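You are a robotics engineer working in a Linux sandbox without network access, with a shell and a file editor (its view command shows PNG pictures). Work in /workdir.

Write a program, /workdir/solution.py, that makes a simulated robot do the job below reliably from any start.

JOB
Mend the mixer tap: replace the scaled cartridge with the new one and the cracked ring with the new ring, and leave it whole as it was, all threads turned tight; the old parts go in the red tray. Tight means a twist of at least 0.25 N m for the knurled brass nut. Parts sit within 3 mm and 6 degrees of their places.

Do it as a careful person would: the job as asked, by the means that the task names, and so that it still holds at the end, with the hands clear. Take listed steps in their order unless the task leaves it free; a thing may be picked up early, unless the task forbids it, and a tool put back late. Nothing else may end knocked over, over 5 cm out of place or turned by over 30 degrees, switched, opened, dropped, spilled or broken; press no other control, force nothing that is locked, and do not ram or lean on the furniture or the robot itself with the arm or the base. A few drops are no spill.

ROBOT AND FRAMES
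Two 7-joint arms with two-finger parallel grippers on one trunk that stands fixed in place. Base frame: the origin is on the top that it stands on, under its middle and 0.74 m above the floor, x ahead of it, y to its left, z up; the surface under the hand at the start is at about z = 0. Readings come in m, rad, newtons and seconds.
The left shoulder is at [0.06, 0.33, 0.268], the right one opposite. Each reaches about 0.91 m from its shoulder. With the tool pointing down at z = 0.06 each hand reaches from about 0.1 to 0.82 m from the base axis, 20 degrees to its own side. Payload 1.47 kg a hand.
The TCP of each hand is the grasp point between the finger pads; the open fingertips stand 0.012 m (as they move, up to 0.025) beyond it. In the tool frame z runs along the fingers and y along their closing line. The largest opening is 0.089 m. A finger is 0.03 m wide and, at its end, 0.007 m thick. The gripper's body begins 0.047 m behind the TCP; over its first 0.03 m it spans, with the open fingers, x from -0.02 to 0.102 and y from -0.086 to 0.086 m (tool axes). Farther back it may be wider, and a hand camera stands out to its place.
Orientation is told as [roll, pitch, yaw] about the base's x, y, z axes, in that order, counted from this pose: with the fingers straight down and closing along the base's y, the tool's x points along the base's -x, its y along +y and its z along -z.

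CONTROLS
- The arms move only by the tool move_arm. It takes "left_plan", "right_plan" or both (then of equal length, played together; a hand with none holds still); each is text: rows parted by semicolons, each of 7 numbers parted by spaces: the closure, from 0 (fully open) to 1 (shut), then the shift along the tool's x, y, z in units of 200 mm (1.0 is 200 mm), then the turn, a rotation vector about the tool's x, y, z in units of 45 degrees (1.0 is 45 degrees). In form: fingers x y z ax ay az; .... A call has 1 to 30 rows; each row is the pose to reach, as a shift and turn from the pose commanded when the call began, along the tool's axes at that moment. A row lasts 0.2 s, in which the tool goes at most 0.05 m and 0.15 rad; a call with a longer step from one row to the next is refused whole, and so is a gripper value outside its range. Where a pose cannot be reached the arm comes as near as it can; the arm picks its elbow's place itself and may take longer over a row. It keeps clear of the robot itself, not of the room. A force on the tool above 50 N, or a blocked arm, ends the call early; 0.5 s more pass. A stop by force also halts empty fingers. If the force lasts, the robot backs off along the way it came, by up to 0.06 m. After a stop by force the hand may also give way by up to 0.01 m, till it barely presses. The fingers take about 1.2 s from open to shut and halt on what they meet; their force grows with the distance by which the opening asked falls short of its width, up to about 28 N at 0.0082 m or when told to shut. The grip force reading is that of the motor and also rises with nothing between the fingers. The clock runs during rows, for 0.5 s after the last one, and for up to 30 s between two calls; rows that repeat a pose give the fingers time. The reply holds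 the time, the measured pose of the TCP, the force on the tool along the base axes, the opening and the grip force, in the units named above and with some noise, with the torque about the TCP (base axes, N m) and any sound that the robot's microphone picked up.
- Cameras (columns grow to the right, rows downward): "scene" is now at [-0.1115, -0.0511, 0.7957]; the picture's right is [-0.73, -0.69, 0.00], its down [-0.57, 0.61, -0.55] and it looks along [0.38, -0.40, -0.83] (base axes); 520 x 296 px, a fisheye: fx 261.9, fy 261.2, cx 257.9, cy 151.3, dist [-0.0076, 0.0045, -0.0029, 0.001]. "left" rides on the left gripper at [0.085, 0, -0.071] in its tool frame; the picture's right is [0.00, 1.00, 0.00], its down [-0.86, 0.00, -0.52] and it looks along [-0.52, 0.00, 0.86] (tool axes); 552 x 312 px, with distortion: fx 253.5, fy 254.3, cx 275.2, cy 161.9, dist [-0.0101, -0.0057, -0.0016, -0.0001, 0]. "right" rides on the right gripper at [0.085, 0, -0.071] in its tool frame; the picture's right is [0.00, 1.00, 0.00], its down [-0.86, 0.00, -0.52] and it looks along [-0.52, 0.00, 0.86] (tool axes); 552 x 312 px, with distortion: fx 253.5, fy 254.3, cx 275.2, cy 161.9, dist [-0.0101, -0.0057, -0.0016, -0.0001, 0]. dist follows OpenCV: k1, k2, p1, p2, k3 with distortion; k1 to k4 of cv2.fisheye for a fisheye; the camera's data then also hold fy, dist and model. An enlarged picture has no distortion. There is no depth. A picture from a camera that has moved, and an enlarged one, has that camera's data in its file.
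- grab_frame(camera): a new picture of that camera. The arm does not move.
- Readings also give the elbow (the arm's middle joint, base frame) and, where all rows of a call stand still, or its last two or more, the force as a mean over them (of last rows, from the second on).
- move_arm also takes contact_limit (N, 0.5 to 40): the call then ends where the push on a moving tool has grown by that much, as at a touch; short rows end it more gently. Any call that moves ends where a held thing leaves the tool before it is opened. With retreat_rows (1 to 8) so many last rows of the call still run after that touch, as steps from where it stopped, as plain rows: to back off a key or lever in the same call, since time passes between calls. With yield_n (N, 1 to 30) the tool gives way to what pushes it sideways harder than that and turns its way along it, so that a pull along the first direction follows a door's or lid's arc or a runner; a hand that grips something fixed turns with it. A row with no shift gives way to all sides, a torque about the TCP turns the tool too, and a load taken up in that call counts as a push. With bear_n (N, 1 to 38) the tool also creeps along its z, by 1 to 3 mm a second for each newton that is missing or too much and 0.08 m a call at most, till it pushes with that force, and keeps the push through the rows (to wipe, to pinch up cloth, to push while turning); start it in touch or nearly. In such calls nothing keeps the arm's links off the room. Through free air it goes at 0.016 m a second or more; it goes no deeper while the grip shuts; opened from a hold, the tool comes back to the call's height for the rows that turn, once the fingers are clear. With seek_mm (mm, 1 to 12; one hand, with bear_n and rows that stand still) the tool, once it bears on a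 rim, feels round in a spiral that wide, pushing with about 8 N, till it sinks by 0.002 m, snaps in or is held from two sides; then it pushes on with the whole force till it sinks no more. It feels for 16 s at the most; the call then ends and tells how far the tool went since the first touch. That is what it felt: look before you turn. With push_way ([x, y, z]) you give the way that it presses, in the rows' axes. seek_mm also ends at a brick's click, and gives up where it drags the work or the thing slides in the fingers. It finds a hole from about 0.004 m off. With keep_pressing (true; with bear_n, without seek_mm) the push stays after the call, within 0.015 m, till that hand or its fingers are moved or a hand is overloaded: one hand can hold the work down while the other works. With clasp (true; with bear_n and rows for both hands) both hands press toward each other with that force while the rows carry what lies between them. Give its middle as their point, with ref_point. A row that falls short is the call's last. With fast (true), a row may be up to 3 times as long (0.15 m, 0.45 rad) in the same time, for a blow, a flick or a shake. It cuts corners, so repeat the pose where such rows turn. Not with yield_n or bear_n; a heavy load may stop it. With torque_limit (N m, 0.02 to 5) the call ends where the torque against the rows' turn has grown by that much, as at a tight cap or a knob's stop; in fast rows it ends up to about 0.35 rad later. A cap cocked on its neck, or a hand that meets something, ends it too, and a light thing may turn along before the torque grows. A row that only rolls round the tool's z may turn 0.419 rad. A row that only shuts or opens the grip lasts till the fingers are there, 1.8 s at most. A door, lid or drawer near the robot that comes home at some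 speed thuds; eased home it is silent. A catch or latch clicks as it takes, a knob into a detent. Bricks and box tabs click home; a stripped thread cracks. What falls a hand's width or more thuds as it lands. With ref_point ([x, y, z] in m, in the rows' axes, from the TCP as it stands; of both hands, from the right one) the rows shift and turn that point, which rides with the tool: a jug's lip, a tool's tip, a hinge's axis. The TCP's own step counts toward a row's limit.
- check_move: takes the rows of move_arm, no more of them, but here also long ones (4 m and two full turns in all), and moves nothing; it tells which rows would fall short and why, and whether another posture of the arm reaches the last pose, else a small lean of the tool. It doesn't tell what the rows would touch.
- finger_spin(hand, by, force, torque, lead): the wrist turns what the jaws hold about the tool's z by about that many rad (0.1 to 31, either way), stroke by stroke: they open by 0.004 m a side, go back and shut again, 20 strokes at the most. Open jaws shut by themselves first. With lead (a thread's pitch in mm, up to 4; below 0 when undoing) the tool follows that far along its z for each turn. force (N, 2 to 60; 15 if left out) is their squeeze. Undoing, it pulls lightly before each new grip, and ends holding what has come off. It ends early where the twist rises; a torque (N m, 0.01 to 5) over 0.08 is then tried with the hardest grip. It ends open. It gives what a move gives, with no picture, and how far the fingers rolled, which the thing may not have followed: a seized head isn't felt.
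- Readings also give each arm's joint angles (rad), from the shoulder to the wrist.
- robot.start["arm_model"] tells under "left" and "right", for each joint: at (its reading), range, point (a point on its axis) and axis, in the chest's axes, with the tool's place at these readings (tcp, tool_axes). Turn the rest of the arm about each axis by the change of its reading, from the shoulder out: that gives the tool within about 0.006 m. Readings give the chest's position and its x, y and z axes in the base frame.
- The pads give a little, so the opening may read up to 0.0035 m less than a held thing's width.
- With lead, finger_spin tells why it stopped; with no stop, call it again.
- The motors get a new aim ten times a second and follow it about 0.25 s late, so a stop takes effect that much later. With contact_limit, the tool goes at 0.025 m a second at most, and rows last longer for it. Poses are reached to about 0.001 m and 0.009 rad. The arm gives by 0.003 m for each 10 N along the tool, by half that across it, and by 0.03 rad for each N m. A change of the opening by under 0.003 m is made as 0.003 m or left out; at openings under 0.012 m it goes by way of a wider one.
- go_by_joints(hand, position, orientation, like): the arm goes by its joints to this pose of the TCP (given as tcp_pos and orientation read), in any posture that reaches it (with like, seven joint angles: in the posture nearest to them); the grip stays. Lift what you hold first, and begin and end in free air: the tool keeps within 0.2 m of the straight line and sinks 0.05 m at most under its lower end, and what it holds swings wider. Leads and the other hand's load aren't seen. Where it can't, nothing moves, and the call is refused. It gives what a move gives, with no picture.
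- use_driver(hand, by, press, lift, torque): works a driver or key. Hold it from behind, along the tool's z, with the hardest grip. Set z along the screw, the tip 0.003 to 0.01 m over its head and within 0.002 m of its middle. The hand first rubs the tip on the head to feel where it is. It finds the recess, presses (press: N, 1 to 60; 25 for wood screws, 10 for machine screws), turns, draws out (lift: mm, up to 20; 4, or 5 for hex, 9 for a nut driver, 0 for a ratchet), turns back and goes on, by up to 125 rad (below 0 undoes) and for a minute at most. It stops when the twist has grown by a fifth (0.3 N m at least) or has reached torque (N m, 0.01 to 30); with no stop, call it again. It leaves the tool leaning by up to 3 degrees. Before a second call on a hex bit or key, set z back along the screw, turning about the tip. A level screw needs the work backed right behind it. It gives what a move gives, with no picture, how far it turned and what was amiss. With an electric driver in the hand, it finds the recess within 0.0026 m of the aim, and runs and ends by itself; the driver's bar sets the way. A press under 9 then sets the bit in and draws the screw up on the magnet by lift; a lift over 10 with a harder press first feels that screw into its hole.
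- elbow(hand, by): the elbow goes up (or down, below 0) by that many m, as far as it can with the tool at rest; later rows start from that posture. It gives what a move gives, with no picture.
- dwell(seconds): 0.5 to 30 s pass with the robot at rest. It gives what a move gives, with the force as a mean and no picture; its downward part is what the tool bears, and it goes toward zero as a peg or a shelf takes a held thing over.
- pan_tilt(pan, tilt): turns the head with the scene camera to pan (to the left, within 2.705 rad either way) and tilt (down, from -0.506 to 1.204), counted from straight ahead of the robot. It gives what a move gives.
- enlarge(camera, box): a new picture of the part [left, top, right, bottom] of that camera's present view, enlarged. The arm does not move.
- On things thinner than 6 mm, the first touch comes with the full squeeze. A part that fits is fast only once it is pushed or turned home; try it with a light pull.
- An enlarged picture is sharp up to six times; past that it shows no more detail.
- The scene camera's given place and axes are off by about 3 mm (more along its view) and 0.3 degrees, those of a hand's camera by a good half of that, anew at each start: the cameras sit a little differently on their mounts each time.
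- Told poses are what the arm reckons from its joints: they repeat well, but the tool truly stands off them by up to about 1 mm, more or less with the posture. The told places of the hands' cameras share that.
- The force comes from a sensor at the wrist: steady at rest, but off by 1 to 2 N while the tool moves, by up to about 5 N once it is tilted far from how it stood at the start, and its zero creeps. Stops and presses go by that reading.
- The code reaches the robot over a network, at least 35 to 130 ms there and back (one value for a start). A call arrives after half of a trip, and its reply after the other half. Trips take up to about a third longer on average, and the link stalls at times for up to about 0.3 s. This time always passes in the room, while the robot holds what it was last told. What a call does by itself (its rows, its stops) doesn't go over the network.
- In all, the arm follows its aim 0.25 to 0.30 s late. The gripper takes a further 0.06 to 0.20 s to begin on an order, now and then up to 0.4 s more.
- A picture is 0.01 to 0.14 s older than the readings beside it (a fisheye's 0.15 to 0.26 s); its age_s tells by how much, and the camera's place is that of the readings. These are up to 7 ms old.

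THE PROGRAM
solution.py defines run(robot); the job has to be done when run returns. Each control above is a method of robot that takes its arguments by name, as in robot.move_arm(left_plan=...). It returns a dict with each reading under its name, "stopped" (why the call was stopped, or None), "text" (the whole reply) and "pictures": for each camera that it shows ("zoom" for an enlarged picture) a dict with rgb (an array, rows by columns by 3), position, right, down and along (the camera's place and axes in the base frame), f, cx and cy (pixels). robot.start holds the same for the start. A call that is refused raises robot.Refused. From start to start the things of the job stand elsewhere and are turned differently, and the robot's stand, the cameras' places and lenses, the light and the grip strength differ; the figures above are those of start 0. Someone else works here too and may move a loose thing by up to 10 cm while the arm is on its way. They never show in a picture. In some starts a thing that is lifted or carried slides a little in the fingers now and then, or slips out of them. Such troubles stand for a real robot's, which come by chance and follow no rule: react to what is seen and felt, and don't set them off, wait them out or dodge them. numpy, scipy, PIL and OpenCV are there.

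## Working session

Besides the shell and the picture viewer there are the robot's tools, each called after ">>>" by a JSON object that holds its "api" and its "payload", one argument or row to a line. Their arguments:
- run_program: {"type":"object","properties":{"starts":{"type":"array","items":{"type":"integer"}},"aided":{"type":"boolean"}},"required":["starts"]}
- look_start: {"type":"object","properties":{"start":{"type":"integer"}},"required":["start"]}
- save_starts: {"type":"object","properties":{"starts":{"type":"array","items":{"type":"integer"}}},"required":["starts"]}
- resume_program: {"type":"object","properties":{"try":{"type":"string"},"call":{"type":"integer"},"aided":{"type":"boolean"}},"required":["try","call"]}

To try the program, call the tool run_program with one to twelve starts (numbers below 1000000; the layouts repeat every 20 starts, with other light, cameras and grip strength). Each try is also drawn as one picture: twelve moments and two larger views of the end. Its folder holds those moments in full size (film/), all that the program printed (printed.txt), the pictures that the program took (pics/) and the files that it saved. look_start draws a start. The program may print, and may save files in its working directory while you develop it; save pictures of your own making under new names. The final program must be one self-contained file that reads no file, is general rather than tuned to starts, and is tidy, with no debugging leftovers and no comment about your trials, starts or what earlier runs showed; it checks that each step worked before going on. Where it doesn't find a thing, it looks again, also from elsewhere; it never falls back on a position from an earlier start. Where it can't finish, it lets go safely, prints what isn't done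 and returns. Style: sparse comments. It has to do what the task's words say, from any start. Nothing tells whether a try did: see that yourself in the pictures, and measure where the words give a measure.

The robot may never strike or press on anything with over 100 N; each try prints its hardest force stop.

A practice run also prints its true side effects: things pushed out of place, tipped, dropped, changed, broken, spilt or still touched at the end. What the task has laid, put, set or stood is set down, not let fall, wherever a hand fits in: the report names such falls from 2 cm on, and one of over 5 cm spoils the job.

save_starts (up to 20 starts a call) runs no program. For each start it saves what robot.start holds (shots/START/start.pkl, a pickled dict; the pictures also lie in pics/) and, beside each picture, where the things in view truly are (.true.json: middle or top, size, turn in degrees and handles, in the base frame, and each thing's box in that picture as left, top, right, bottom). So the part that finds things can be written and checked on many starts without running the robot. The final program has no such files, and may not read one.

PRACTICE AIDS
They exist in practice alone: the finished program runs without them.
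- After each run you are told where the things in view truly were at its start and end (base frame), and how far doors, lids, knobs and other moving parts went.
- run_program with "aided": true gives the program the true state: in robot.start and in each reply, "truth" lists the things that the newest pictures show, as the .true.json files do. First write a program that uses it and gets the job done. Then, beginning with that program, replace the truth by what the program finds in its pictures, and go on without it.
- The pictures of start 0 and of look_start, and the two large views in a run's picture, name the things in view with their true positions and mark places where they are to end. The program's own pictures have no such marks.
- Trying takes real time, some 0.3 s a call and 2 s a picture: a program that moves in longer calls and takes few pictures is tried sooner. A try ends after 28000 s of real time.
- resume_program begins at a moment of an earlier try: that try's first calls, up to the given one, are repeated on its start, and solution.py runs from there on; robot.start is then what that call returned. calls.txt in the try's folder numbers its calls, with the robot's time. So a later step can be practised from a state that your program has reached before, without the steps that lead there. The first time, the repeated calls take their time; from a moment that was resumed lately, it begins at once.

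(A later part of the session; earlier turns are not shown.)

View /workdir/pics/survey0.png

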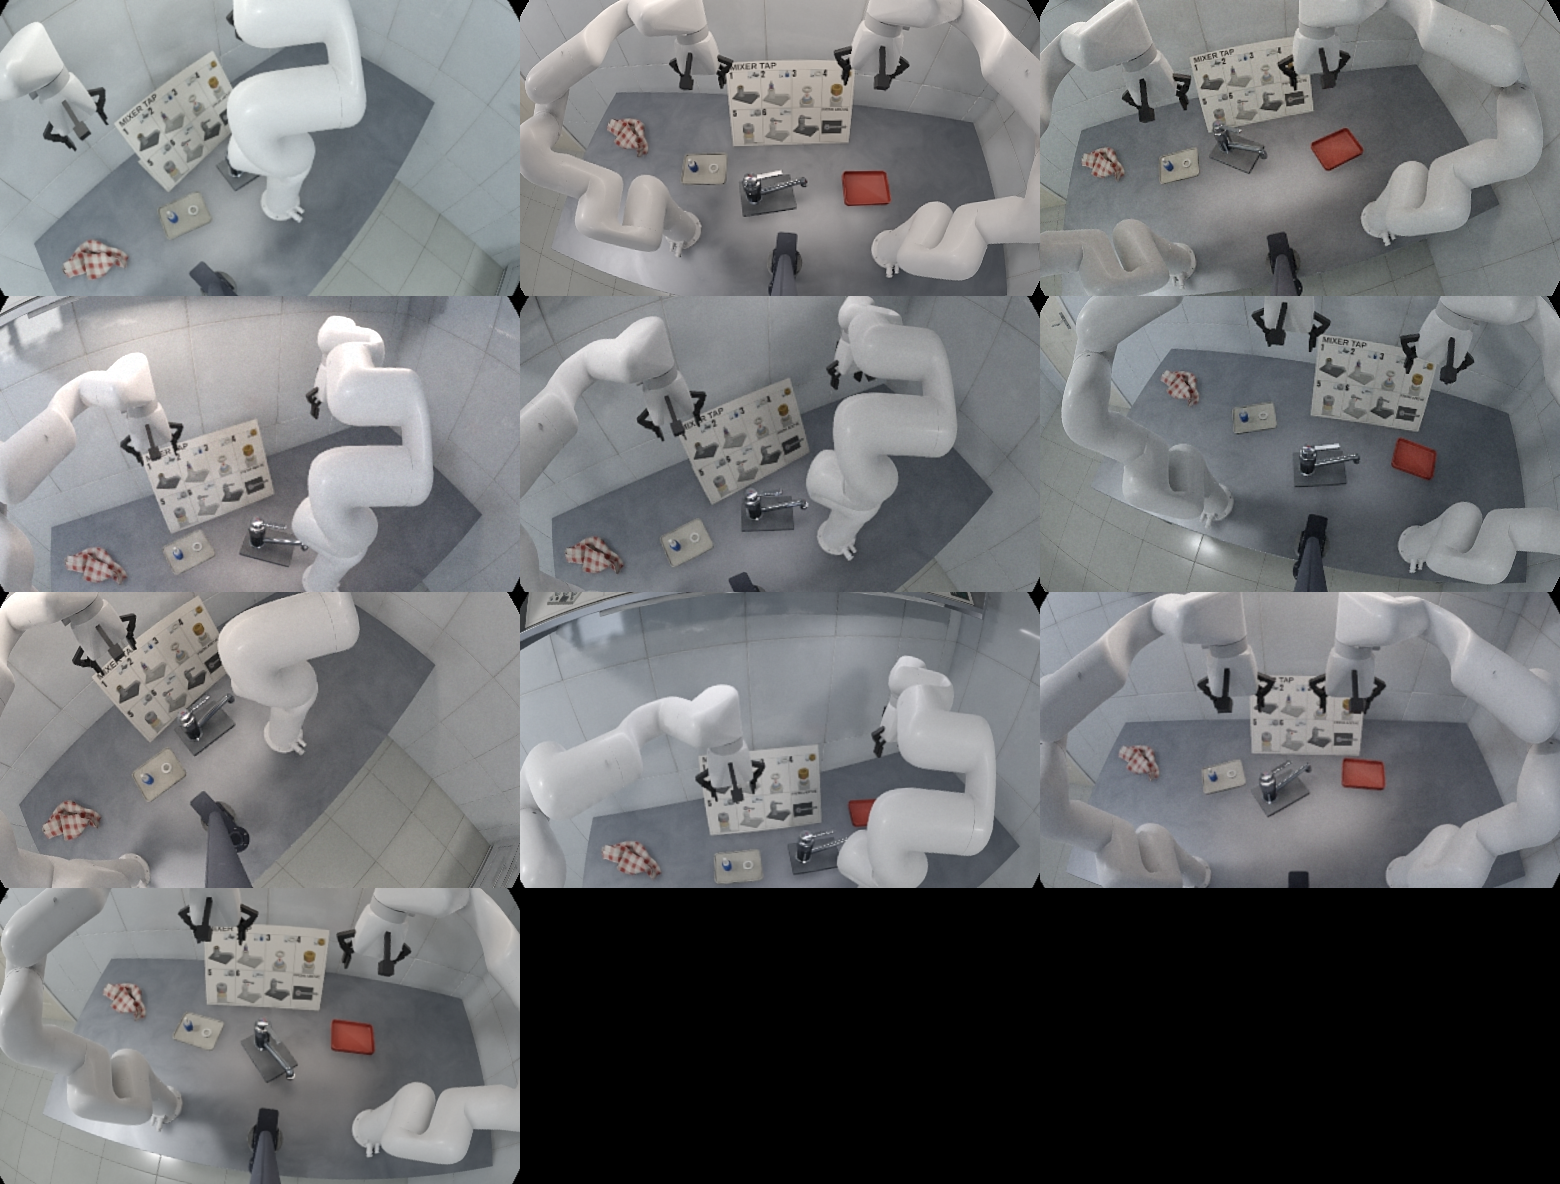

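View /workdir/pics/survey1.png

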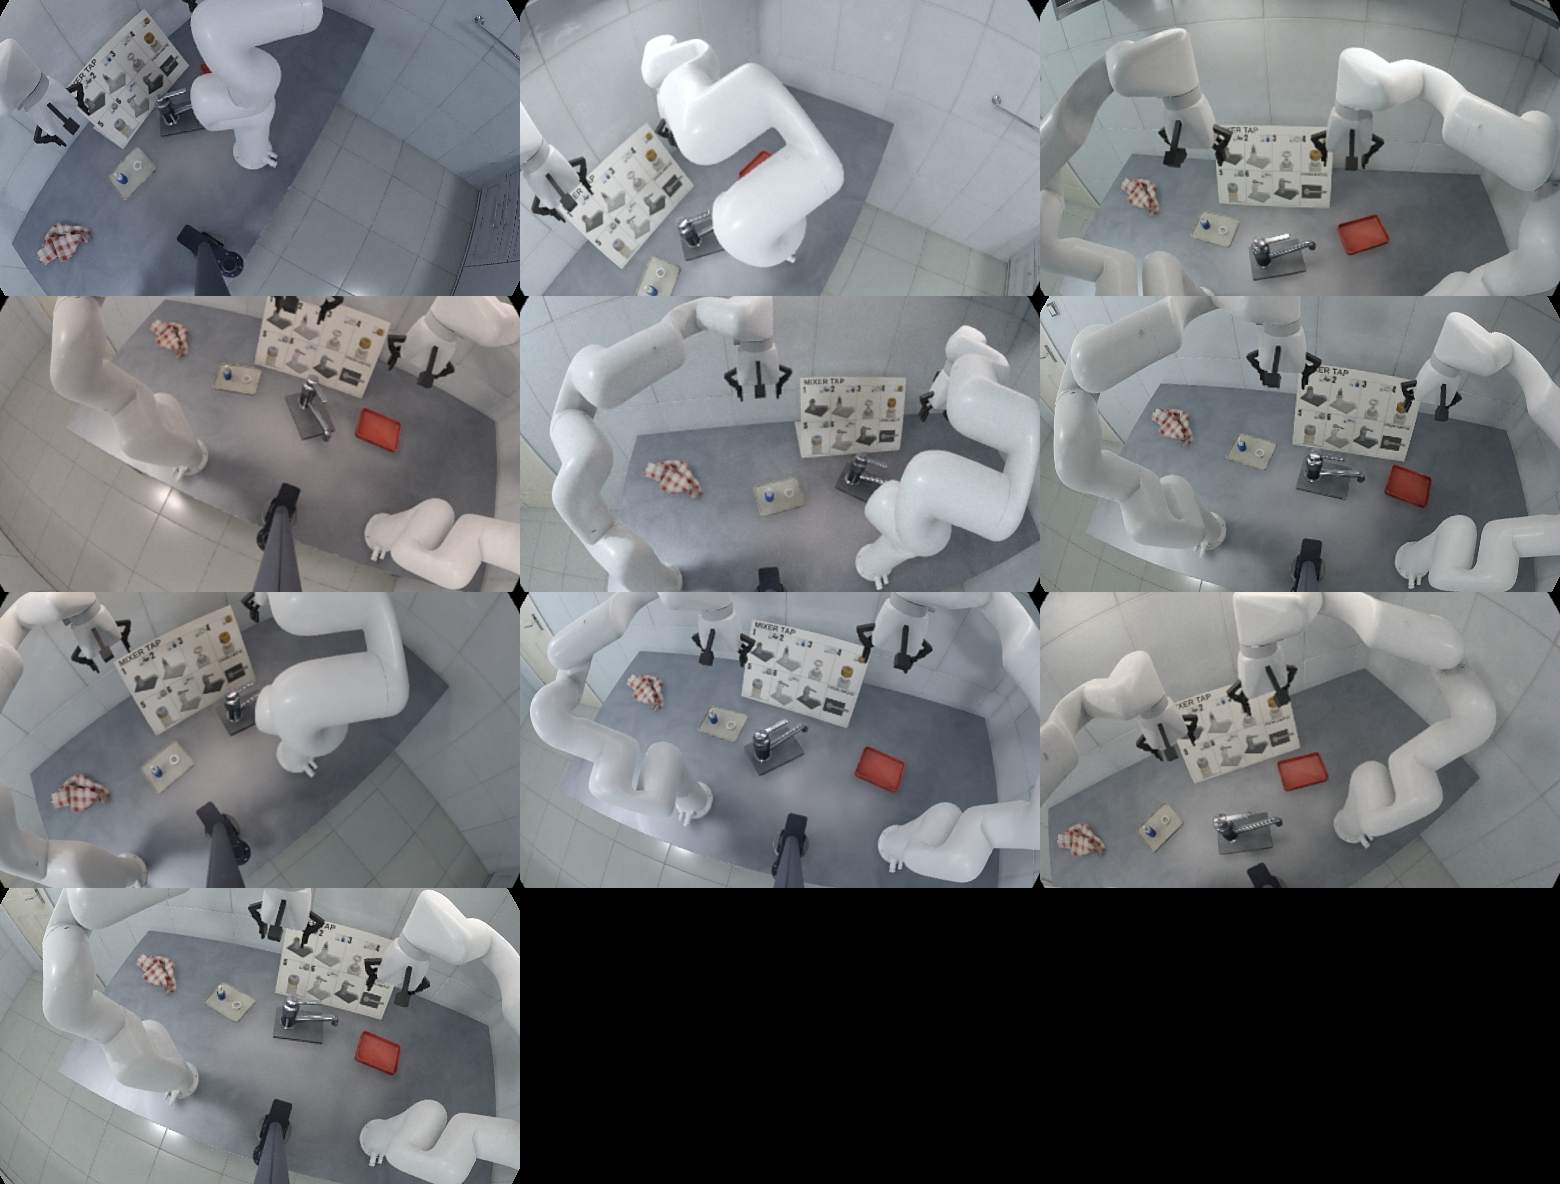

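```bash
mkdir -p /workdir/dev; cd /workdir; cat > dev/base.py <<'E'
import numpy as np, cv2, pickle, time
from scipy.spatial.transform import Rotation as Rot
R0=np.diag([-1.,1.,-1.])
def ori2R(o): return Rot.from_euler('xyz',o).as_matrix()@R0
def R2ori(R): return Rot.from_matrix(R@R0).as_euler('xyz')
def down(yaw,pitch=0,roll=0):
    return Rot.from_euler('z',yaw).as_matrix()@Rot.from_euler('xy',[roll,pitch]).as_matrix()@R0
def show(r,h,tag=''):
    print(tag,'t',r['t'],h,r[h+'_tcp_pos'],r[h+'_orientation'],'F',r[h+'_contact_force'],'M',r[h+'_moment'],'gap',r[h+'_finger_gap'],r[h+'_finger_force'],'q',r[h+'_joint angles'],'stop',r.get('stopped'))
def extra(r):
    return [l for l in r['text'].split('\n') if not l.startswith(('left_','right_','t:','chest','head'))]
class Arm:
    def __init__(s,robot,h):
        s.r=robot;s.h=h;s.sync(robot.start);s.c=0.
    def sync(s,r):
        s.p=np.array(r[s.h+'_tcp_pos']);s.R=ori2R(r[s.h+'_orientation']);s.last=r
    def rows(s,p,R,c,n):
        d=s.R.T@(p-s.p);w=Rot.from_matrix(s.R.T@R).as_rotvec()
        return ';'.join(' '.join('%.5f'%v for v in [c,*(d*k/n/.2),*(w*k/n/(np.pi/4))]) for k in range(1,n+1))
    def go(s,p=None,R=None,c=None,step=.045,n=1,tag='',**kw):
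        p=s.p if p is None else np.array(p,float);R=s.R if R is None else R
        c=s.c if c is None else c
        w=np.linalg.norm(Rot.from_matrix(s.R.T@R).as_rotvec())
        n=int(max(n,np.ceil(np.linalg.norm(p-s.p)/step),np.ceil(w/.14)))
        if n>30:
            s.go((s.p+p)/2,s.R@Rot.from_rotvec(Rot.from_matrix(s.R.T@R).as_rotvec()/2).as_matrix(),c,step,**kw)
            return s.go(p,R,c,step,**kw)
        r=s.r.move_arm(**{s.h+'_plan':s.rows(p,R,c,n)},**kw)
        s.c=c;s.p=p;s.R=R;s.last=r
        if r['stopped'] or kw.get('bear_n') or kw.get('yield_n') or np.linalg.norm(np.array(r[s.h+'_tcp_pos'])-p)>.02: s.sync(r)
        show(r,s.h,tag);print('    ',extra(r))
        return r
def truth(r):
    t=r.get('truth')
    if isinstance(t,dict): t=t['things']
    return {x['name']:x for x in t}
E
cat > dev/e1.py <<'E'
def run(robot):
    T=truth(robot.start)
    print(robot.start['truth'])
    print([a for a in dir(robot) if not a.startswith('__')])
    r=robot.enlarge(camera='scene',box=[200,55,345,150])
    print(r['text']);print({k:(v if k!='rgb' else v.shape) for k,v in r['pictures']['zoom'].items()})
    L=Arm(robot,'left');Rr=Arm(robot,'right')
    lf=np.array(T['leaflet']['centre'])
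    Rr.go([.36,-.3,.39])
    L.go([lf[0]-.14,lf[1],.30],down(0,-.3))
    print(L.last['pictures'].keys())
    r=robot.grab_frame(camera='left')
    for b in [[60,0,276,156],[276,0,492,156],[60,100,276,256],[276,100,492,256]]:
        robot.enlarge(camera='left',box=b)
    c=np.array(T['chrome cover']['centre'])
    L.go([c[0]+.03,c[1],.25],down(0))
    r=robot.grab_frame(camera='left')
    robot.enlarge(camera='left',box=[140,0,400,150])
    c=np.array(T['new cartridge']['centre'])
    L.go([c[0]+.0,c[1]-.03,.25],down(0))
    L.go([c[0]+.0,c[1]-.03,.13],down(0))
    r=robot.grab_frame(camera='left')
    robot.enlarge(camera='left',box=[140,0,400,150])
E
cat dev/base.py dev/e1.py > solution.py
```

```text
(no output)
```

>>> {"api": "run_program", "payload": {
  "starts": [1],
  "aided": true
}}

```text
start 1: the program ran to its end; ended at 8 s after 15 calls; force stops 0; side effects: none; picture: runs/003_start1/film.png
truly, at the start (base frame, m): mixer tap body middle [0.219, 0.055, 0.054], turned -74.0 degrees; new cartridge middle [0.279, 0.34, 0.037], turned -82.0 degrees; new ring middle [0.291, 0.271, 0.008], turned -82.0 degrees; chrome cover middle [0.202, 0.114, 0.113], turned -74.0 degrees; chrome lever middle [0.212, 0.08, 0.147], turned -74.0 degrees; scrap tray top [0.266, -0.251, 0.004], turned -85.0 degrees; parts tray middle [0.286, 0.306, 0.006], turned -82.0 degrees; leaflet middle [0.514, 0.026, 0.133], turned -82.0 degrees; red tray middle [0.266, -0.251, 0.013], turned -85.0 degrees
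truly, at the end (base frame, m): mixer tap body middle [0.219, 0.055, 0.054], turned -74.0 degrees; new cartridge middle [0.279, 0.34, 0.037], turned -82.0 degrees; new ring middle [0.291, 0.271, 0.008], turned -82.0 degrees; chrome cover middle [0.202, 0.114, 0.113], turned -74.0 degrees; chrome lever middle [0.212, 0.08, 0.147], turned -74.0 degrees; scrap tray top [0.266, -0.251, 0.004], turned -85.0 degrees; parts tray middle [0.286, 0.306, 0.006], turned -82.0 degrees; leaflet middle [0.514, 0.026, 0.133], turned -82.0 degrees; red tray middle [0.266, -0.251, 0.013], turned -85.0 degrees; red towel middle [0.398, 0.691, 0.023], its own corners [[0.438, 0.72, 0.006], [0.444, 0.808, 0.015], [0.411, 0.677, 0.056], [0.32, 0.573, 0.001]], 20% lying open
 'size': [0.034, 0.034, 0.008], 'yaw': -82.0, 'tilt': 0, 'foot_top_z': [0.004, 0.012]}, {'name': 'chrome cover', 'centre': [0.202, 0.114, 0.113], 'size': [0.054, 0.054, 0.036], 'yaw': -74.0, 'tilt': 0, 'foot_top_z': [0.095, 0.131]}, {'name': 'chrome lever', 'centre': [0.212, 0.08, 0.147], 'size': [0.108, 0.038, 0.028], 'yaw': -74.0, 'tilt': 0, 'foot_top_z': [0.133, 0.161]}, {'name': 'scrap tray', 'top': [0.266, -0.251, 0.004], 'size': [0.154, 0.114], 'yaw': -85.0}, {'name': 'parts tray', 'centre': [0.286, 0.306, 0.006], 'size': [0.16, 0.12, 0.011], 'yaw': -82.0, 'tilt': 0, 'foot_top_z': [0.0, 0.011]}, {'name': 'leaflet', 'centre': [0.514, 0.026, 0.133], 'size': [0.42, 0.193, 0.265], 'yaw': -82.0, 'tilt': 0, 'foot_top_z': [0.0, 0.265]}, {'name': 'red tray', 'centre': [0.266, -0.251, 0.013], 'size': [0.16, 0.12, 0.025], 'yaw': -85.0, 'tilt': 0, 'foot_top_z': [0.0, 0.025]}]
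['Refused', '_answer', '_n', 'start']
3.31 times; it has an f, cx and cy of its own
{'position': array([-0.0922,  0.0072,  0.7931]), 'right': array([ 0.1051, -0.9945,  0.    ]), 'down': array([-0.8493, -0.0898, -0.5202]), 'along': array([ 0.5173,  0.0547, -0.854 ]), 'f': 867.1, 'cx': 204.7, 'cy': 436.7, 'age_s': 0.21, 'rgb': (520, 520, 3)}
 t 1.6 right [0.3601, -0.3004, 0.3903] [0.004, 0.0, 0.0] F [0.0, 0.2, 0.1] M [-0.03, -0.01, 0.0] gap 0.0887 0.1 q [0.866, -0.679, -0.476, 2.077, -0.293, 1.681, -2.691] stop None
     ["right joints allow a turn about the tool's z of: [6.283, -1.571]"]
 t 3.4 left [0.3737, 0.0254, 0.3002] [0.005, -0.296, -0.004] F [-0.1, 0.3, -0.1] M [-0.03, -0.02, -0.01] gap 0.0887 0.1 q [1.637, -0.375, -0.654, 2.178, -0.524, 1.154, -1.955] stop None
     ["left joints allow a turn about the tool's z of: [1.571, -5.236]"]
dict_keys([])
 t 5.2 left [0.2323, 0.1142, 0.25] [-0.007, -0.005, 0.0] F [0.0, 0.2, 0.0] M [-0.01, 0.0, 0.0] gap 0.0887 0.1 q [1.587, -0.845, -0.527, 2.566, -0.398, 1.356, -1.84] stop None
     ["left joints allow a turn about the tool's z of: [2.269, -6.283]"]
 t 7.1 left [0.2788, 0.3104, 0.2502] [-0.005, 0.0, 0.0] F [-0.2, -0.2, -0.1] M [0.03, -0.03, -0.01] gap 0.0887 0.0 q [1.223, -1.344, -0.66, 2.63, -0.649, 1.749, -2.227] stop None
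     ["left joints allow a turn about the tool's z of: [1.571, -6.283]"]
 t 8.2 left [0.2786, 0.31, 0.1304] [-0.002, 0.004, 0.0] F [-0.1, -0.3, 0.3] M [0.05, 0.0, 0.0] gap 0.0887 0.1 q [1.108, -1.407, -0.988, 2.908, -0.963, 1.538, -2.229] stop None
     ["left joints allow a turn about the tool's z of: [1.047, -6.283]"]
```

```bash
cd /workdir; ls runs/003_start1 runs/003_start1/*; cat runs/003_start1/calls.txt | cut -c1-200
```

```text
runs/003_start1/calls.txt
runs/003_start1/film.png
runs/003_start1/printed.txt
runs/003_start1/solution.py

runs/003_start1:
calls.txt
film
film.png
pics
printed.txt
solution.py

runs/003_start1/film:
00_0s.png
01_0s.png
02_0s.png
03_5s.png
04_5s.png
05_5s.png
06_5s.png
07_5s.png
08_5s.png
09_8s.png
10_8s.png
11_8s.png

runs/003_start1/pics:
000_left.json
000_left.png
000_right.json
000_right.png
000_scene.json
000_scene.png
001_zoom.json
001_zoom.png
004_left.json
004_left.png
005_zoom.json
005_zoom.png
006_zoom.json
006_zoom.png
007_zoom.json
007_zoom.png
008_zoom.json
008_zoom.png
011_left.json
011_left.png
012_zoom.json
012_zoom.png
015_left.json
015_left.png
016_zoom.json
016_zoom.png
1 0.1 s enlarge
2 1.6 s move_arm
3 3.4 s move_arm
4 3.5 s grab_frame
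5 3.6 s enlarge
6 3.6 s enlarge
7 3.7 s enlarge
8 3.8 s enlarge
9 5.2 s move_arm
10 5.2 s grab_frame
11 5.3 s enlarge
12 7.1 s move_arm
13 8.2 s move_arm
14 8.3 s grab_frame
15 8.4 s enlarge
```

View /workdir/runs/003_start1/film.png

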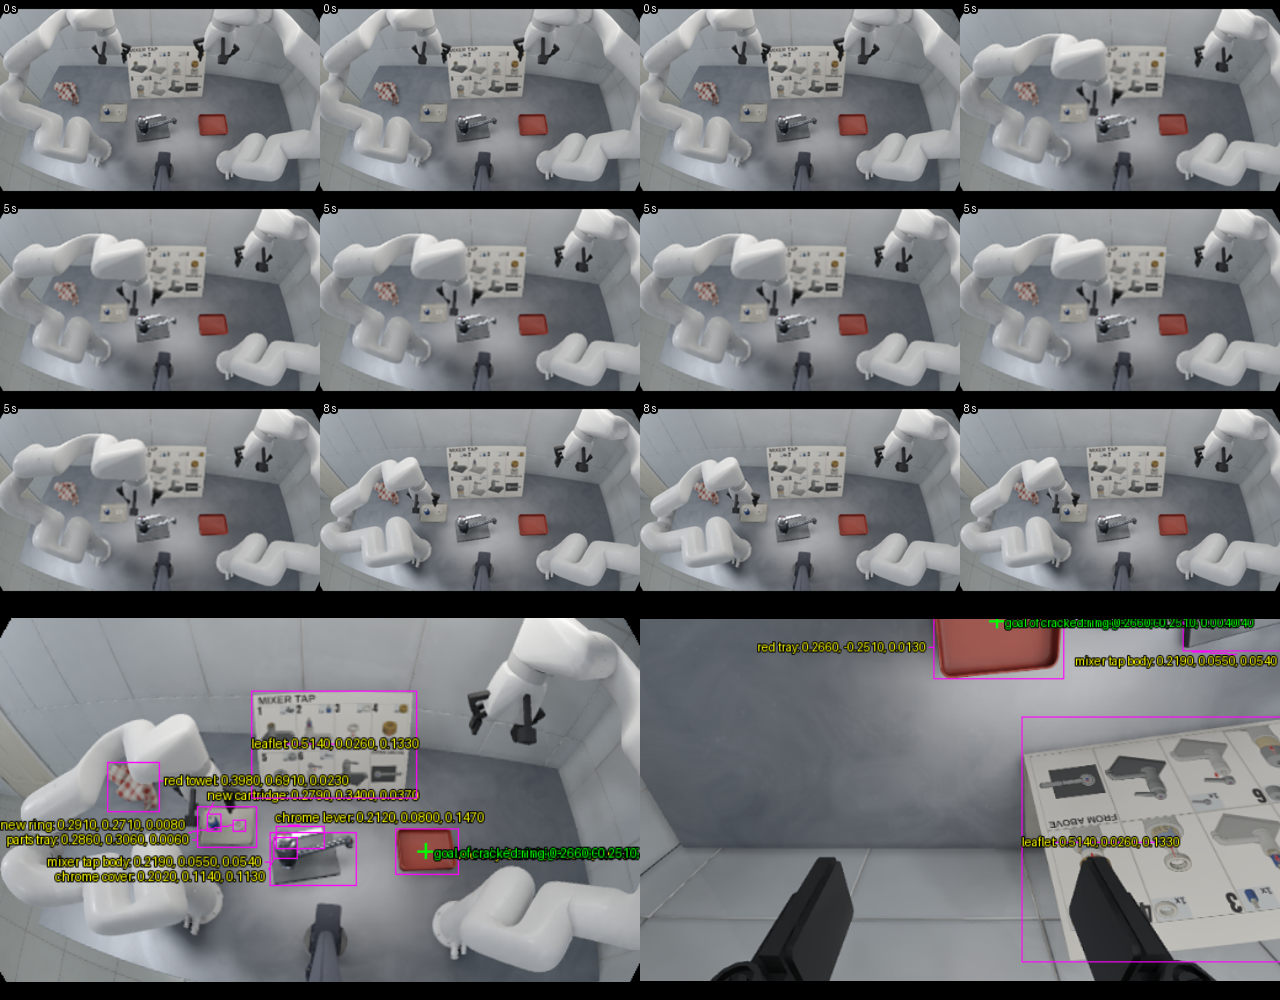

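```bash
cd /workdir; cat > dev/mont.py <<'E'
import sys
from PIL import Image, ImageDraw
out=sys.argv[1];cols=int(sys.argv[2]);sc=float(sys.argv[3]);fs=sys.argv[4:]
ims=[Image.open(f).convert('RGB') for f in fs]
ims=[i.resize((int(i.width*sc),int(i.height*sc)),Image.LANCZOS) for i in ims]
w=max(i.width for i in ims);h=max(i.height for i in ims)
W=Image.new('RGB',(w*cols,h*((len(ims)+cols-1)//cols)))
d=ImageDraw.Draw(W)
for k,i in enumerate(ims):
    W.paste(i,((k%cols)*w,(k//cols)*h)); d.text(((k%cols)*w+2,(k//cols)*h+2),fs[k].split('/')[-1],fill=(255,255,0))
W.save(out)
E
cd runs/003_start1/pics; python3 /workdir/dev/mont.py /workdir/pics/m.png 3 1 001_zoom.png 004_left.png 005_zoom.png 011_left.png 012_zoom.png 015_left.png 016_zoom.png 007_zoom.png; python3 -c "
from PIL import Image
Image.open('001_zoom.png').resize((1300,1300),Image.LANCZOS).save('/workdir/pics/m2.png')"; cat 012_zoom.json
```

```text
{"position": [0.1467, 0.1139, 0.3205], "right": [-0.0017, 1.0, -0.0045], "down": [0.8558, 0.0038, 0.5174], "along": [0.5174, -0.003, -0.8558], "f": 529.5, "cx": 286.9, "cy": 339.0, "age_s": 0.055}
```

View /workdir/pics/m.png

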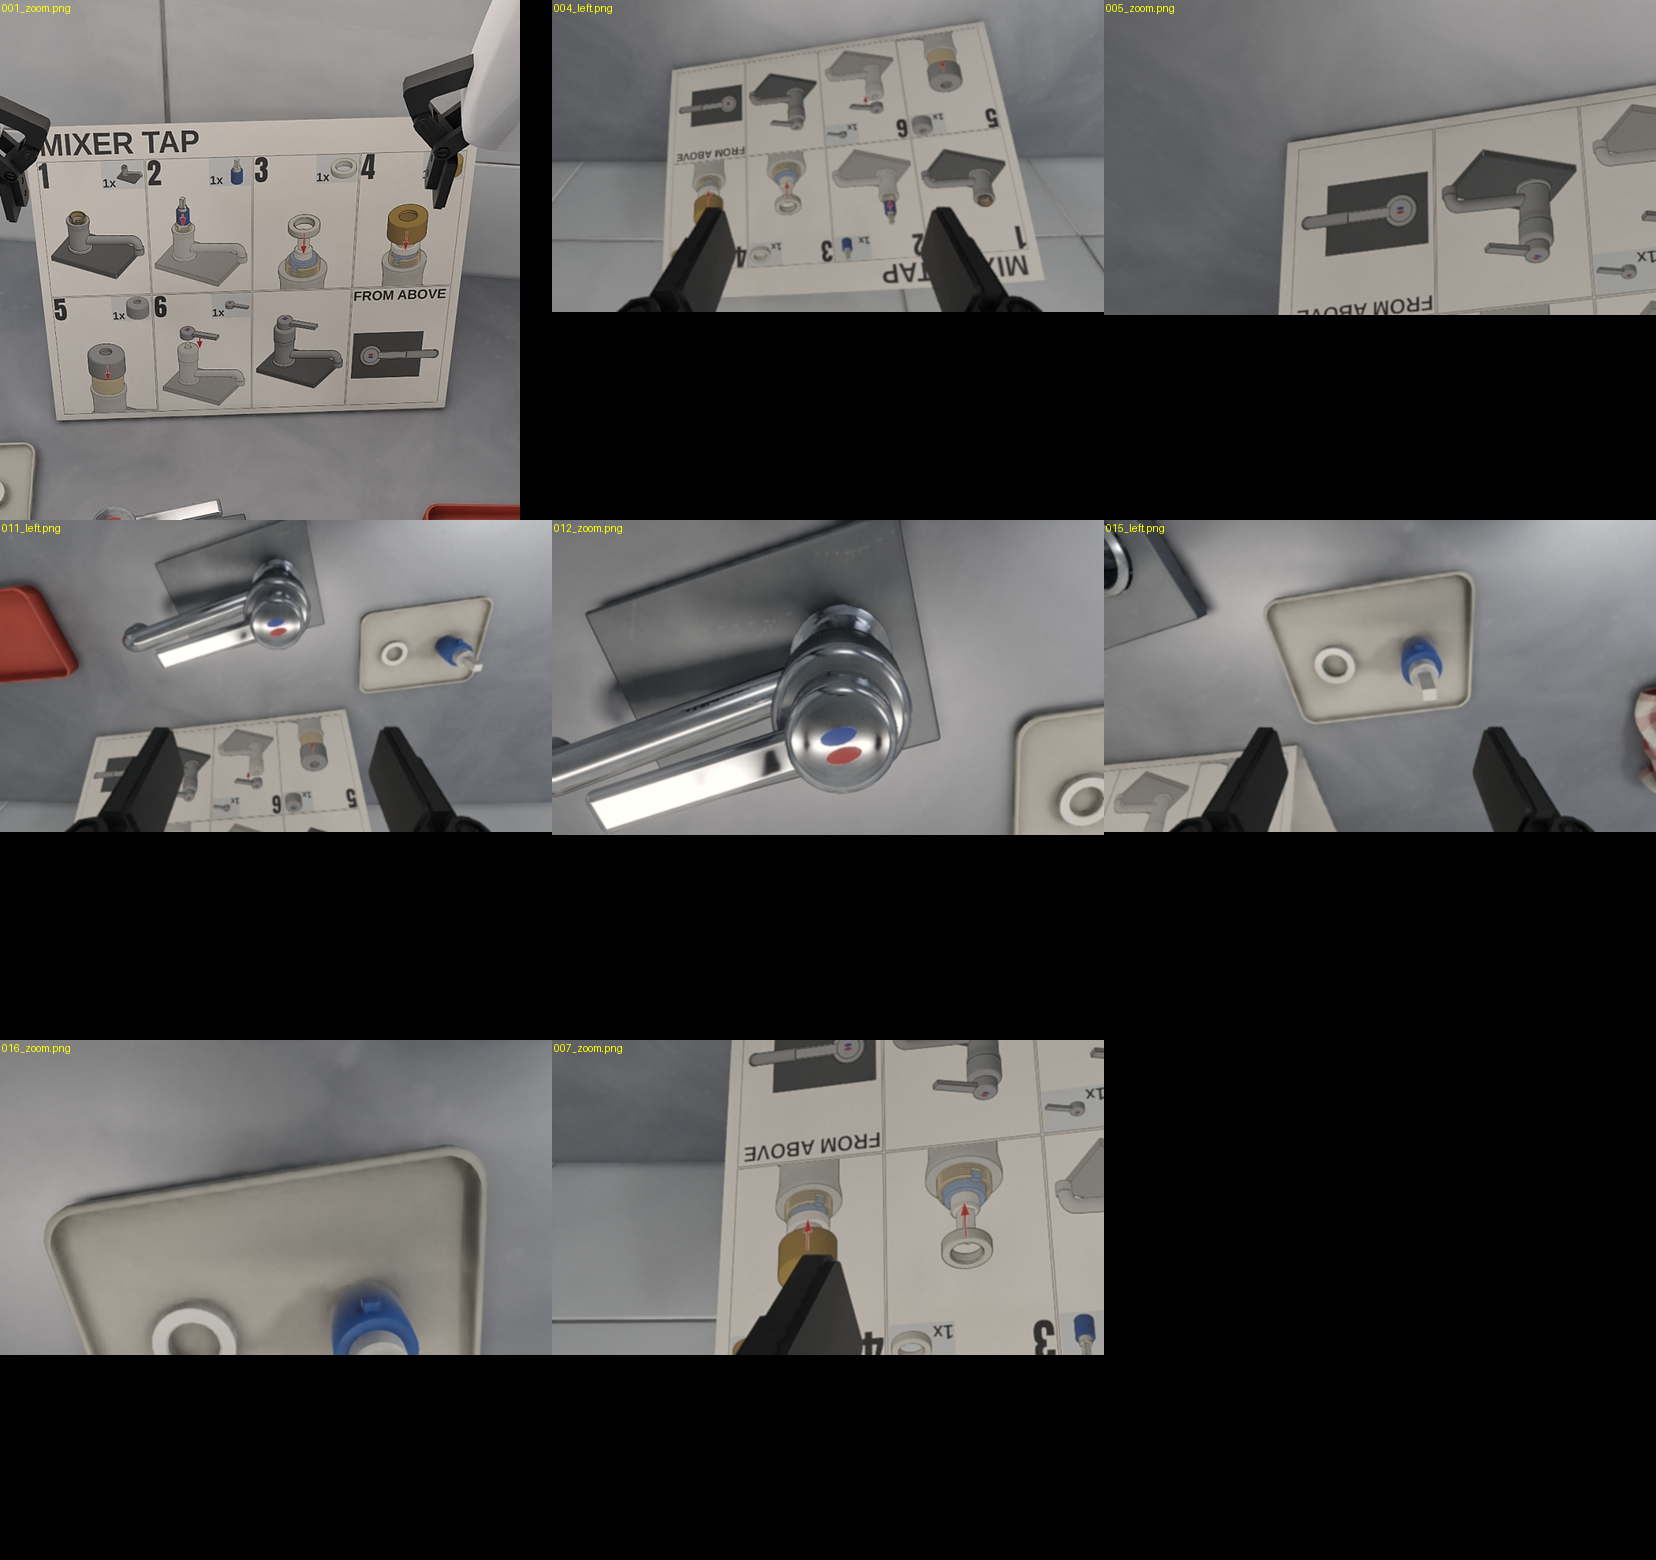

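```bash
cd /workdir; cat >> dev/base.py <<'E'
def tip(gap): return .012+np.sqrt(.055**2-(.035465-(.0889-gap)/2)**2)-.042039
def clo(gap): return float(np.clip(1-gap/.0889,0,1))
CAMP=np.array([.085,0,-.071]);CAMA=np.array([-.5189,0,.8548])
def view(A,tg,yaw,pitch,dist,up=.25,zoom=None):
    R=down(yaw,pitch)
    d=CAMA+up*np.array([.8548,0,.5189]);d/=np.linalg.norm(d)
    A.go(np.array(tg)-R@(CAMP+d*dist),R,tag='view')
    if zoom: return zoomat(A.r,A.h,A.last,tg,zoom)
def zoomat(robot,h,r,tg,w):
    p=np.array(r[h+'_tcp_pos']);R=ori2R(r[h+'_orientation'])
    v=R.T@(np.array(tg)-p)-CAMP
    z=v@CAMA;u=275+253.5*v[1]/z;vv=162+254*(v@np.array([-.8548,0,-.5189]))/z
    hh=w*312/552
    u=np.clip(u,w/2,552-w/2);vv=np.clip(vv,hh/2,312-hh/2)
    return robot.enlarge(camera=h,box=[int(u-w/2),int(vv-hh/2),int(u+w/2),int(vv+hh/2)])
def pt(r,names=None):
    for n,t in truth(r).items():
        if names is None or any(k in n for k in names): print('   T',n,t.get('centre'),t['size'],t['yaw'],t.get('tilt'),t.get('foot_top_z'))
E
cat > dev/e2.py <<'E'
def run(robot):
    T=truth(robot.start)
    L=Arm(robot,'left');Rr=Arm(robot,'right')
    Rr.go([.36,-.3,.39])
    L.go([.3,.3,.33])
    for b in [[210,70,255,115],[250,70,295,115],[290,70,335,115],[210,105,255,150],[250,105,295,150]]:
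        robot.enlarge(camera='scene',box=b)
    ax=np.array(T['chrome cover']['centre']);ty=np.radians(T['chrome cover']['yaw'])
    # fingertip heights
    L.go([.2,.23,.06],down(0))
    for g in [.0889,.06,.038,.018]:
        L.go(c=clo(g))
        r=L.go([.2,.23,.034])
        r=L.go([.2,.23,.005],contact_limit=3,n=10,tag='touch %f %f'%(g,tip(r['left_finger_gap'])))
        L.go([.2,.23,.05],down(0))
    L.go([.3,.26,.25],c=0)
    view(L,[ax[0],ax[1],.12],-np.pi/2+.3,-.75,.22,zoom=260)
    L.go(L.p+[0,0,.1])
    L.go([ax[0],ax[1],.25],down(0))
    L.go([ax[0],ax[1],.22],down(ty+np.pi),c=clo(.06))
    L.go([ax[0],ax[1],.161])
    L.go(c=1,tag='grip')
    for k in range(8):
        r=L.go(L.p+[0,0,.003],tag='pull');pt(r,['lever','body'])
    r=L.go(L.p+[0,0,.03],tag='pull');pt(r,['lever','body'])
    r=robot.grab_frame(camera='left');pt(r)
    robot.enlarge(camera='left',box=[140,100,410,252])
E
cat dev/base.py dev/e2.py > solution.py
```

```text
(no output)
```

>>> {"api": "run_program", "payload": {
  "starts": [1],
  "aided": true
}}

```text
start 1: the program ran to its end; ended at 42 s after 43 calls; force stops 0; side effects: mixer lever is still touched; picture: runs/004_start1/film.png
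truly, at the start (base frame, m): mixer tap body middle [0.219, 0.055, 0.054], turned -74.0 degrees; new cartridge middle [0.279, 0.34, 0.037], turned -82.0 degrees; new ring middle [0.291, 0.271, 0.008], turned -82.0 degrees; chrome cover middle [0.202, 0.114, 0.113], turned -74.0 degrees; chrome lever middle [0.212, 0.08, 0.147], turned -74.0 degrees; scrap tray top [0.266, -0.251, 0.004], turned -85.0 degrees; parts tray middle [0.286, 0.306, 0.006], turned -82.0 degrees; leaflet middle [0.514, 0.026, 0.133], turned -82.0 degrees; red tray middle [0.266, -0.251, 0.013], turned -85.0 degrees
truly, at the end (base frame, m): mixer tap body middle [0.218, 0.055, 0.054], turned -74.0 degrees; new cartridge middle [0.279, 0.34, 0.037], turned -82.0 degrees; new ring middle [0.291, 0.271, 0.008], turned -82.0 degrees; chrome cover middle [0.201, 0.115, 0.113], turned -74.0 degrees; chrome lever middle [0.212, 0.08, 0.201], turned -74.0 degrees; scrap tray top [0.266, -0.251, 0.004], turned -85.0 degrees; parts tray middle [0.286, 0.306, 0.006], turned -82.0 degrees; leaflet middle [0.514, 0.026, 0.133], turned -82.0 degrees; red tray middle [0.266, -0.251, 0.013], turned -85.0 degrees
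7]
   T chrome lever [0.211, 0.08, 0.162] [0.108, 0.038, 0.028] -74.0 0 [0.148, 0.176]
pull t 39.9 left [0.2018, 0.1141, 0.1791] [0.003, -0.001, 1.852] F [0.3, -0.2, -0.8] M [0.05, 0.05, -0.01] gap 0.038 27.8 q [1.182, -0.735, -0.185, 2.793, -0.136, 1.082, -0.182] stop None
     ["left joints allow a turn about the tool's z of: [3.84, -4.363]"]
   T mixer tap body [0.218, 0.055, 0.054] [0.214, 0.12, 0.107] -74.0 0 [0.0, 0.107]
   T chrome lever [0.211, 0.08, 0.165] [0.108, 0.038, 0.028] -74.0 0 [0.151, 0.179]
pull t 40.7 left [0.2018, 0.1141, 0.1826] [0.003, -0.001, 1.852] F [-0.1, -0.3, -0.5] M [0.05, 0.01, -0.01] gap 0.038 27.8 q [1.182, -0.74, -0.183, 2.786, -0.136, 1.093, -0.182] stop None
     ["left joints allow a turn about the tool's z of: [3.84, -4.363]"]
   T mixer tap body [0.218, 0.055, 0.054] [0.214, 0.12, 0.107] -74.0 0 [0.0, 0.107]
   T chrome lever [0.211, 0.08, 0.168] [0.108, 0.038, 0.028] -74.0 0 [0.154, 0.182]
pull t 41.5 left [0.2021, 0.1139, 0.1857] [0.003, -0.001, 1.852] F [-0.1, -0.1, -0.6] M [0.01, -0.01, 0.0] gap 0.038 27.6 q [1.182, -0.744, -0.182, 2.777, -0.134, 1.105, -0.183] stop None
     ["left joints allow a turn about the tool's z of: [4.014, -4.363]"]
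   T mixer tap body [0.218, 0.055, 0.054] [0.214, 0.12, 0.107] -74.0 0 [0.0, 0.107]
   T chrome lever [0.211, 0.08, 0.171] [0.108, 0.038, 0.028] -74.0 0 [0.157, 0.186]
pull t 42.3 left [0.2024, 0.114, 0.2154] [0.003, -0.003, 1.852] F [0.0, -0.3, -0.9] M [0.06, 0.01, -0.01] gap 0.038 27.8 q [1.18, -0.77, -0.168, 2.705, -0.12, 1.204, -0.187] stop None
     ["left joints allow a turn about the tool's z of: [4.014, -4.363]"]
   T mixer tap body [0.218, 0.055, 0.054] [0.214, 0.12, 0.107] -74.0 0 [0.0, 0.107]
   T chrome lever [0.212, 0.08, 0.201] [0.108, 0.038, 0.028] -74.0 0 [0.187, 0.215]
   T mixer tap body [0.218, 0.055, 0.054] [0.214, 0.12, 0.107] -74.0 0 [0.0, 0.107]
   T new cartridge [0.279, 0.34, 0.037] [0.03, 0.033, 0.066] -82.0 0 [0.004, 0.07]
   T new ring [0.291, 0.271, 0.008] [0.034, 0.034, 0.008] -82.0 0 [0.004, 0.012]
   T chrome cover [0.201, 0.115, 0.113] [0.054, 0.054, 0.036] -74.0 0 [0.095, 0.131]
   T chrome lever [0.212, 0.08, 0.201] [0.108, 0.038, 0.028] -74.0 0 [0.187, 0.215]
   T scrap tray None [0.154, 0.114] -85.0 None None
   T parts tray [0.286, 0.306, 0.006] [0.16, 0.12, 0.011] -82.0 0 [0.0, 0.011]
   T leaflet [0.514, 0.026, 0.133] [0.42, 0.193, 0.265] -82.0 0 [0.0, 0.265]
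   T red tray [0.266, -0.251, 0.013] [0.16, 0.12, 0.025] -85.0 0 [0.0, 0.025]
```

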